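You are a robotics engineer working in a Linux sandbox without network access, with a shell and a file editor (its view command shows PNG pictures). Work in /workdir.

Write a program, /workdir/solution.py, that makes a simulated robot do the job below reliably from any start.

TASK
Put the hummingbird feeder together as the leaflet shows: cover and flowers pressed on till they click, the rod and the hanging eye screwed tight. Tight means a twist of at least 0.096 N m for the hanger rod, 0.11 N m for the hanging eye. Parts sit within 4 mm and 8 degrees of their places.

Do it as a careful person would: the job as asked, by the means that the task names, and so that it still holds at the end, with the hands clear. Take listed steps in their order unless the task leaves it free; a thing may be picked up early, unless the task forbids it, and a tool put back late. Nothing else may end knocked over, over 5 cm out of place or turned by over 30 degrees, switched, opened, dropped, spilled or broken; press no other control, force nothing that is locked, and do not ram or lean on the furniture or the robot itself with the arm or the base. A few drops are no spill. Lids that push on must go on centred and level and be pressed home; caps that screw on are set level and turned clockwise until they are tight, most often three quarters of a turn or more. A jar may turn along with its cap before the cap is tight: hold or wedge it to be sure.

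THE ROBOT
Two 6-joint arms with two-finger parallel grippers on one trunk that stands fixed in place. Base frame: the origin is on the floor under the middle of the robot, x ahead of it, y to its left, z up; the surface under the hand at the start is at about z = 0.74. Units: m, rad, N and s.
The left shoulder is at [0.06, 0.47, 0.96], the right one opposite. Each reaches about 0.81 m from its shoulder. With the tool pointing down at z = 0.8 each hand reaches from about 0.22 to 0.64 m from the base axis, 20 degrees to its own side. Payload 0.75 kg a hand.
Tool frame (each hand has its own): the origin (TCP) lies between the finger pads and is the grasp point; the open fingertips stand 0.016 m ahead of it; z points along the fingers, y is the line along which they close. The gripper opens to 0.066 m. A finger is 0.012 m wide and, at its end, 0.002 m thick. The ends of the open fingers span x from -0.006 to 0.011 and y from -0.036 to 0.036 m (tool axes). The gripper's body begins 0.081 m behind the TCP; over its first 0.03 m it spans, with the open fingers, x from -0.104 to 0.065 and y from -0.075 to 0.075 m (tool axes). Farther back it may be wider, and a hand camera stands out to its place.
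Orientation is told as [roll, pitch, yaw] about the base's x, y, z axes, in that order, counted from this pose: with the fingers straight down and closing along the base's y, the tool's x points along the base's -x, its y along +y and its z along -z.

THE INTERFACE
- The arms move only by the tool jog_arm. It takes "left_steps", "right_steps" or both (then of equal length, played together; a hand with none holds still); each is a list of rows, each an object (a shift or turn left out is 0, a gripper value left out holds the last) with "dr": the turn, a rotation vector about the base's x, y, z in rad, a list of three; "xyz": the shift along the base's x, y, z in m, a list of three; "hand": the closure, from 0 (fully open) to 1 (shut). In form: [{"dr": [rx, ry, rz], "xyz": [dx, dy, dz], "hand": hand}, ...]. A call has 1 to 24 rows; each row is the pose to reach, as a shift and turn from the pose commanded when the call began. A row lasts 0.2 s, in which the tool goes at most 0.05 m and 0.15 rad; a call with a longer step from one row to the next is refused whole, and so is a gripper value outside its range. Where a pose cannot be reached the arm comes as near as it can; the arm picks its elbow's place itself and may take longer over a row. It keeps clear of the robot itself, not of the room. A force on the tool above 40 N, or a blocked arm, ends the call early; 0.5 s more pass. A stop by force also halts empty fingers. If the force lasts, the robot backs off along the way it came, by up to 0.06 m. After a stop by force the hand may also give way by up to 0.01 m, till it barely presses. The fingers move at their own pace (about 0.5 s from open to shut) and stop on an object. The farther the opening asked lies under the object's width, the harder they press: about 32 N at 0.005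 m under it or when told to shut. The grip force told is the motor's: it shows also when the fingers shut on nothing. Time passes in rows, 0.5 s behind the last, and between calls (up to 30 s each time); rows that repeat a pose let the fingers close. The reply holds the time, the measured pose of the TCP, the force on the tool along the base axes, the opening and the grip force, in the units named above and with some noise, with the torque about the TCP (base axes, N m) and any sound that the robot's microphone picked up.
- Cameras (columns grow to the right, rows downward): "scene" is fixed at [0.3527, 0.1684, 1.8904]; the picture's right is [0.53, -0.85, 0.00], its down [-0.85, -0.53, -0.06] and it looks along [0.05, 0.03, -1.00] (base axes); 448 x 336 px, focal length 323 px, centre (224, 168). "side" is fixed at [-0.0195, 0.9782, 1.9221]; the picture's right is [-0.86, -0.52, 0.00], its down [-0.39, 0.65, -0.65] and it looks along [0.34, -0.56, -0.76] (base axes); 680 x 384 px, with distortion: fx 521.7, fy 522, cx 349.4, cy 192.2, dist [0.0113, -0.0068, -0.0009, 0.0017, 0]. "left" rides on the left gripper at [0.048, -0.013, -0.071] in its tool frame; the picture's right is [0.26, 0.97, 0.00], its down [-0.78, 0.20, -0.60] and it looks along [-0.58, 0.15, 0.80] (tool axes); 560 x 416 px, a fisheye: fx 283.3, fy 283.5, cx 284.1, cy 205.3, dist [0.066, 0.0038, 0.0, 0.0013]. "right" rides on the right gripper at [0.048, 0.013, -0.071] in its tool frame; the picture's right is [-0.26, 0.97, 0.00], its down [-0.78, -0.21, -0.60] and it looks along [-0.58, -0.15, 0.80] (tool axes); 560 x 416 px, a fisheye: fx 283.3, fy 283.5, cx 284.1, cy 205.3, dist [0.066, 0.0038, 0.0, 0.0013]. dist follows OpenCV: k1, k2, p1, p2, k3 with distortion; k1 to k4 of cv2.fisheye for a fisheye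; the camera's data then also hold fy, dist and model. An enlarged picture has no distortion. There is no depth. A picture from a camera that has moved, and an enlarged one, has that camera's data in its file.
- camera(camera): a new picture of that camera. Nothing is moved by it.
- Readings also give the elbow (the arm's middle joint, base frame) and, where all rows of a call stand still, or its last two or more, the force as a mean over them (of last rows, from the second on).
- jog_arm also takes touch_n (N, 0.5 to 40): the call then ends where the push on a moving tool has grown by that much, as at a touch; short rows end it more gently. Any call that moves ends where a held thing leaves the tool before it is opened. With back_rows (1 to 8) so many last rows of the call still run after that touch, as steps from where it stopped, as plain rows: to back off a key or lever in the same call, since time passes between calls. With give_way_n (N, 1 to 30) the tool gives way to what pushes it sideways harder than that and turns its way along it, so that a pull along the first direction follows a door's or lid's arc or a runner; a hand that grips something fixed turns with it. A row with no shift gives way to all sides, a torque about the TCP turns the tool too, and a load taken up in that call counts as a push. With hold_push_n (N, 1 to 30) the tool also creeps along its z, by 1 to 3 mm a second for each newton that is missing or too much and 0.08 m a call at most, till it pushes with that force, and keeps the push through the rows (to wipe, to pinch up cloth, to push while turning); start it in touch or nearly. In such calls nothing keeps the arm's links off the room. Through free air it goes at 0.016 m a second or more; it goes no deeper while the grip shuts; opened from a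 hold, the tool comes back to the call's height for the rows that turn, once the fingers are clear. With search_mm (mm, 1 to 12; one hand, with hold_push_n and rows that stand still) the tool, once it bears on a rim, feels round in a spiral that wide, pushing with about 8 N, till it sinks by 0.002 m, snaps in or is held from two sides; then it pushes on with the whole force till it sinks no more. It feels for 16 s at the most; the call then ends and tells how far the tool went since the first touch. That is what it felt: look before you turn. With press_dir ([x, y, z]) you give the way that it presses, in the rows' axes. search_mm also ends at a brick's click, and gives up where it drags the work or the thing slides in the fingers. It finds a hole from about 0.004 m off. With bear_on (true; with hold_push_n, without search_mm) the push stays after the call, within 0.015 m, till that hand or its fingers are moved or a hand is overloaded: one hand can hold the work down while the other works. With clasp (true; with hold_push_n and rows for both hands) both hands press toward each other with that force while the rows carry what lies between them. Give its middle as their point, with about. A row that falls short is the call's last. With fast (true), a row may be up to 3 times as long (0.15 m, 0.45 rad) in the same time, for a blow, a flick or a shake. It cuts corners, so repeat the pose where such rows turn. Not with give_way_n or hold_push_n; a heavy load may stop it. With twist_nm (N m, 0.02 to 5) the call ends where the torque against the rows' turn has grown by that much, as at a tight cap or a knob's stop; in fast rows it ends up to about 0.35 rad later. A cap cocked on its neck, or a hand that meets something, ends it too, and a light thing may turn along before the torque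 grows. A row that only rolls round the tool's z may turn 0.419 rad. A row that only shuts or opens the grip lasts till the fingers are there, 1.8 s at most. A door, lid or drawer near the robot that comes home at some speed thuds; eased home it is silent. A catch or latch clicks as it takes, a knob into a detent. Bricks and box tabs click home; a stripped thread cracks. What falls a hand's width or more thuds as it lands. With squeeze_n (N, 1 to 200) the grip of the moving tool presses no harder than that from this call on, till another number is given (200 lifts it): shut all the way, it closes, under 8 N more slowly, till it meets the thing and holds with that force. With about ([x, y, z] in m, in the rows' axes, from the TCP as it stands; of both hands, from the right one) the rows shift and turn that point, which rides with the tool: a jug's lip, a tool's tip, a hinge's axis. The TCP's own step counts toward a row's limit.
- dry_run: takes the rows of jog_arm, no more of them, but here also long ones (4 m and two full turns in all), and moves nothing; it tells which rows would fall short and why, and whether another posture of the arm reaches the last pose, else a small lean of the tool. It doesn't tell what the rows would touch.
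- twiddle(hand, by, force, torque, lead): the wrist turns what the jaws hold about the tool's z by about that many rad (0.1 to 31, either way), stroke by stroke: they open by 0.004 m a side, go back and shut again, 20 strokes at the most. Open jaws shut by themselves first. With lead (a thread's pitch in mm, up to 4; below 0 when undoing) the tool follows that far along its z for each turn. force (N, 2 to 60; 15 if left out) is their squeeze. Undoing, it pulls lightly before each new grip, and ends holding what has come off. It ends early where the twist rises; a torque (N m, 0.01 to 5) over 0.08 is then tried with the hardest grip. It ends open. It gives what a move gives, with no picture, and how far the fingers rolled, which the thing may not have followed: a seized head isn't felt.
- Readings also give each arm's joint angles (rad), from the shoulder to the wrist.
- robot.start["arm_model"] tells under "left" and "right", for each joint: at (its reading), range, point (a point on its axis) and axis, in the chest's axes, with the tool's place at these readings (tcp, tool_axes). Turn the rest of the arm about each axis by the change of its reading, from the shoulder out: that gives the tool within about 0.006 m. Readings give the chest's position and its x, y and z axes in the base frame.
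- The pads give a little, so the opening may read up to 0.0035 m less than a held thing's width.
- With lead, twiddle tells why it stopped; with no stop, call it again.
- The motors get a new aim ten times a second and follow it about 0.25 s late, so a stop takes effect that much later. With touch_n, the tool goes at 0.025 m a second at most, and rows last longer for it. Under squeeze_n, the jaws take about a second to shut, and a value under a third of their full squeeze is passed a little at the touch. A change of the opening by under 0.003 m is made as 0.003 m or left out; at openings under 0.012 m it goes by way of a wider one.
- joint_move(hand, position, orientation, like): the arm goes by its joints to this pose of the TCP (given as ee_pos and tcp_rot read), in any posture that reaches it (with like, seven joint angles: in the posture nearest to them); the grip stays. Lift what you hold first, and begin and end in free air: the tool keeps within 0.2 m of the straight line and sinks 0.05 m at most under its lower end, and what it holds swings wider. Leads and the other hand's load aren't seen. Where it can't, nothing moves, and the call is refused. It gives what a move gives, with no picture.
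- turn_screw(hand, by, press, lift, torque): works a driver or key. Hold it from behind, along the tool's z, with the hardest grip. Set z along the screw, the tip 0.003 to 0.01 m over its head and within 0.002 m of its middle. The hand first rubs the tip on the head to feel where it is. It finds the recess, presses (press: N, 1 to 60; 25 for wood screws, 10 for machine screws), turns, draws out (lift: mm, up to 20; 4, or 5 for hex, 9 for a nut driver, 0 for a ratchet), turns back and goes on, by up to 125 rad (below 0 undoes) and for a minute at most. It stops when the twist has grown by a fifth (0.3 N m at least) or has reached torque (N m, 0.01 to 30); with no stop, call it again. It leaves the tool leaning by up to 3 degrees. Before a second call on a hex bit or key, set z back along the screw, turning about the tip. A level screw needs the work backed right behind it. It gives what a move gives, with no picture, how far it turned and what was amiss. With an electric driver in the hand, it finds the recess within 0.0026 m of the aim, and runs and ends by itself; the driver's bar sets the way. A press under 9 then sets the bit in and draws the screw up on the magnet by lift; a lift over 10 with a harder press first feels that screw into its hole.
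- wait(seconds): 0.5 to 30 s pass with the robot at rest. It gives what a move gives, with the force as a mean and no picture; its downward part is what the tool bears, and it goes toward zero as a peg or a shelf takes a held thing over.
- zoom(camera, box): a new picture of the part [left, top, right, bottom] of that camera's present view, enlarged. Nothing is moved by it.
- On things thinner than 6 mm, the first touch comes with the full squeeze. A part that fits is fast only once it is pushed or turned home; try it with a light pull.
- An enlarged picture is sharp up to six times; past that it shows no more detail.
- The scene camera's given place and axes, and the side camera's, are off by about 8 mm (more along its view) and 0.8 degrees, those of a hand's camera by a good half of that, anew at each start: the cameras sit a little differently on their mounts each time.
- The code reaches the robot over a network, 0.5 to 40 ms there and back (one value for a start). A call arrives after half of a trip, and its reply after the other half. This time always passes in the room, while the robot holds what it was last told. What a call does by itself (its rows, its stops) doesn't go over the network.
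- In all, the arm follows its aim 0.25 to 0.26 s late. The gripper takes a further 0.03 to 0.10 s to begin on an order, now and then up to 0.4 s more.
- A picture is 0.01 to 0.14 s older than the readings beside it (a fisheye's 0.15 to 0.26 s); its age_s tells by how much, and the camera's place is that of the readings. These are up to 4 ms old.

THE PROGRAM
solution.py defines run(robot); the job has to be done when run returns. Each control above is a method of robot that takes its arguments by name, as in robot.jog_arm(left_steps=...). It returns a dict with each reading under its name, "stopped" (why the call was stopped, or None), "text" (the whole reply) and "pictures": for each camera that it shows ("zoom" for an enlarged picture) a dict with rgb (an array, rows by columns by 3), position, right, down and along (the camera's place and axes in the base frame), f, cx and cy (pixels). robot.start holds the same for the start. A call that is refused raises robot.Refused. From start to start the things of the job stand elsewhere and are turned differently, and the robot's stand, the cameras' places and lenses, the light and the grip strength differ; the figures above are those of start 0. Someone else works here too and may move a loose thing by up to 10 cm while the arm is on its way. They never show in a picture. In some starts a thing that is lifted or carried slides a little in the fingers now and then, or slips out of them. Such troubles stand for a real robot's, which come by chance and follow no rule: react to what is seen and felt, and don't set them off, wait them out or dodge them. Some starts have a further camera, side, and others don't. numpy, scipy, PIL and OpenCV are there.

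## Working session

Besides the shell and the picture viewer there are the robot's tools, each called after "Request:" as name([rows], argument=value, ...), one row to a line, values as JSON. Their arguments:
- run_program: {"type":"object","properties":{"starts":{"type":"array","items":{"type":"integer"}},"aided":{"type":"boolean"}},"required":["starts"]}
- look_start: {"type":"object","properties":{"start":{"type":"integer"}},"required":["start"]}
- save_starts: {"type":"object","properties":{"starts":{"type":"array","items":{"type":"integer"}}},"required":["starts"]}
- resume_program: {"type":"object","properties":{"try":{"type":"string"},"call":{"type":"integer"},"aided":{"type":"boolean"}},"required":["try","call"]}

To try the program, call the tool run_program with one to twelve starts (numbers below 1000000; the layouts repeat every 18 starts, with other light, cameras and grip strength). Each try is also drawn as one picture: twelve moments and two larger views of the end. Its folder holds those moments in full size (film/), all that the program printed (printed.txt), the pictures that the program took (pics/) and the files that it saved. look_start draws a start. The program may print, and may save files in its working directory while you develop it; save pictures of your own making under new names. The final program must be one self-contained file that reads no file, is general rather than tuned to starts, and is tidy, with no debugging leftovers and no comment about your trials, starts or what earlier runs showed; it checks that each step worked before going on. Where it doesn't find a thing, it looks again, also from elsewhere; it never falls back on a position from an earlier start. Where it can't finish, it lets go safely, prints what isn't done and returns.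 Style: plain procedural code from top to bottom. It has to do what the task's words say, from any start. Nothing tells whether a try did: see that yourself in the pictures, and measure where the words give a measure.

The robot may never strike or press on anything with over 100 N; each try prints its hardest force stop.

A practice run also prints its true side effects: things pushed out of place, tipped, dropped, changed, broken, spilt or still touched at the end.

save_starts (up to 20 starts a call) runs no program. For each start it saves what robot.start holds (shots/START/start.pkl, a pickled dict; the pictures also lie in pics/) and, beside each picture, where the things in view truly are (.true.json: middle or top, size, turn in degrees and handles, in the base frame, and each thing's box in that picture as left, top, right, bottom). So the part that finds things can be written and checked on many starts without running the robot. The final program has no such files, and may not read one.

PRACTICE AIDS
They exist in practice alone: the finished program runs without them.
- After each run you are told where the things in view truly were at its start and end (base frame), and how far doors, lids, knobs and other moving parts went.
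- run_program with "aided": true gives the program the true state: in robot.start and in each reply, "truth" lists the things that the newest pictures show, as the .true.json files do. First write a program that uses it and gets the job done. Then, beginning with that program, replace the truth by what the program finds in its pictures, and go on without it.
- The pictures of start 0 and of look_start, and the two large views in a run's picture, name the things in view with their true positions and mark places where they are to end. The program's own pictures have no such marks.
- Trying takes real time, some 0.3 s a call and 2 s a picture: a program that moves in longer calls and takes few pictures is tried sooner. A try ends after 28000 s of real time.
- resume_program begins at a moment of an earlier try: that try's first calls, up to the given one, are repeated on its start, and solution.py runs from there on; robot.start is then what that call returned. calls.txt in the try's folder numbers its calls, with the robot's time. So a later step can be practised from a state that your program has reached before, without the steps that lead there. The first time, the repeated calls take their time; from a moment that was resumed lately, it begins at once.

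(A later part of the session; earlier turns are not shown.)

View /workdir/pics/ends068.png

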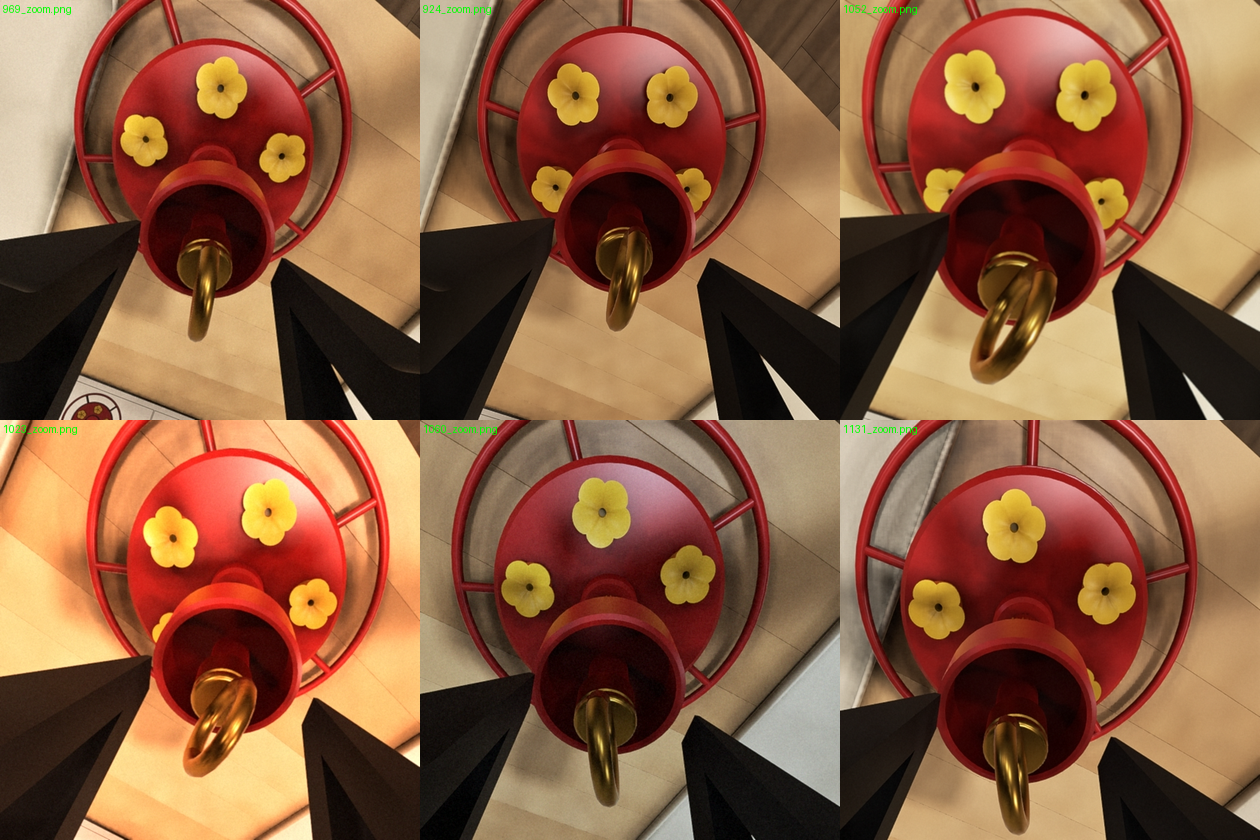

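View /workdir/pics/m.png

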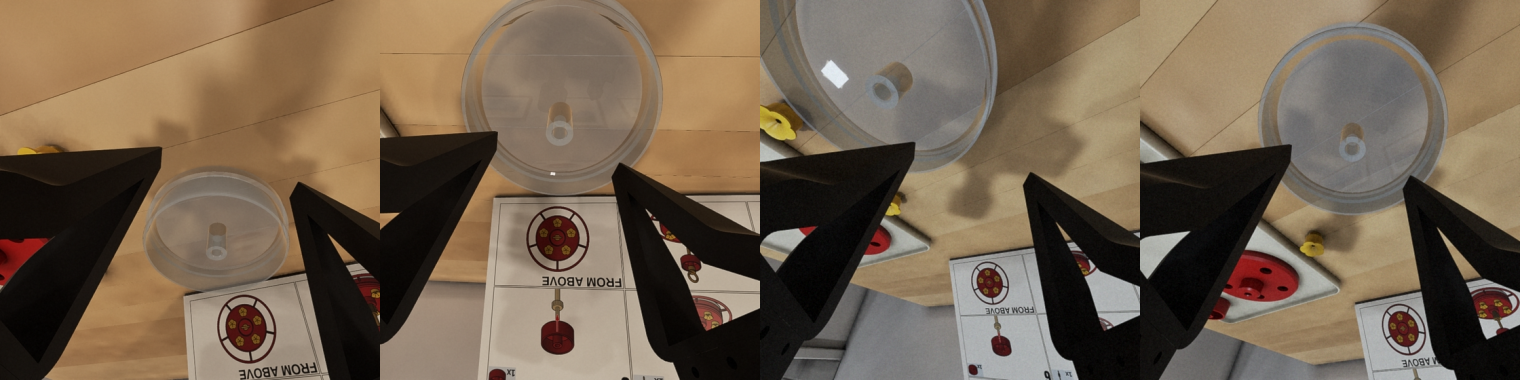

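```bash
cd /workdir && python3 -m py_compile solution.py && cmp solution.py runs/068_start2011/solution.py && cmp solution.py runs/067_start2000/solution.py && echo "identical to the tested file"; wc -l solution.py; grep -nEi "note\(|# dev|pickle|open\(|truth|start [0-9]|trial|earlier run|imwrite|imread" solution.py; grep -nE "^(import|from) " solution.py; grep -n "print(" solution.py; cat runs/06[78]_*/printed.txt
```

```text
identical to the tested file
2081 solution.py
7:from contextlib import suppress
8:from itertools import product
9:from types import SimpleNamespace
11:import cv2
12:import numpy as np
13:from numpy.linalg import inv as inverse
14:from scipy.ndimage import binary_fill_holes
15:from scipy.spatial.transform import Rotation
800:def footprint(points):
841:    table = footprint(grid[(labels == np.bincount(labels[labels > 0]).argmax()) | (off < 0)][::7])
844:        known |= grown(footprint(apply(part.pose, KINDS[part.kind].cloud)), 16)
919:        image[grown(footprint(camera + rays * (MAP_LEVEL - camera[2]) / rays[:, 2:]), 4)] = 0
939:            share[footprint(apply(pose, KINDS[kind].cloud))] = 0
1562:                    if not world.bare[footprint(apply(pose, KINDS[kind].cloud))].all():
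1565:    print(f'A {kind} is not to be found')
2042:            print(f'Trying to {name}: {trouble}')
2075:        print(f'Giving up: {trouble}. Not done:', '; '.join(STEPS[kind][0] for kind in to_do()))
2081:                print(f'Clearing the {side} hand: {trouble}')
Trying to press the cover on: the left arm was stopped: stopped in row 8 (left hand): the held thing left the tool; the commanded pose is now the measured one
Trying to stand the bowl in a free place: the left arm was stopped: stopped in row 5 (left hand): the held thing left the tool; the commanded pose is now the measured one
Trying to stand the bowl in a free place: the left arm was stopped: stopped in row 6 (left hand): the held thing left the tool; the commanded pose is now the measured one
Trying to press the flowers in: the flower is not as it was
Trying to stand the bowl in a free place: the bowl is not as it was
Trying to press the flowers in: the flower is not as it was
Trying to put the ring on: the ring is not as it was
Trying to stand the bowl in a free place: the bowl is not as it was
Trying to screw the eye on: the right arm was stopped: stopped in row 4 (right hand): the held thing left the tool; the commanded pose is now the measured one
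Trying to screw the eye on: the eye is not as it was
Trying to screw the eye on: the left hand cannot bring the eye to its place
```

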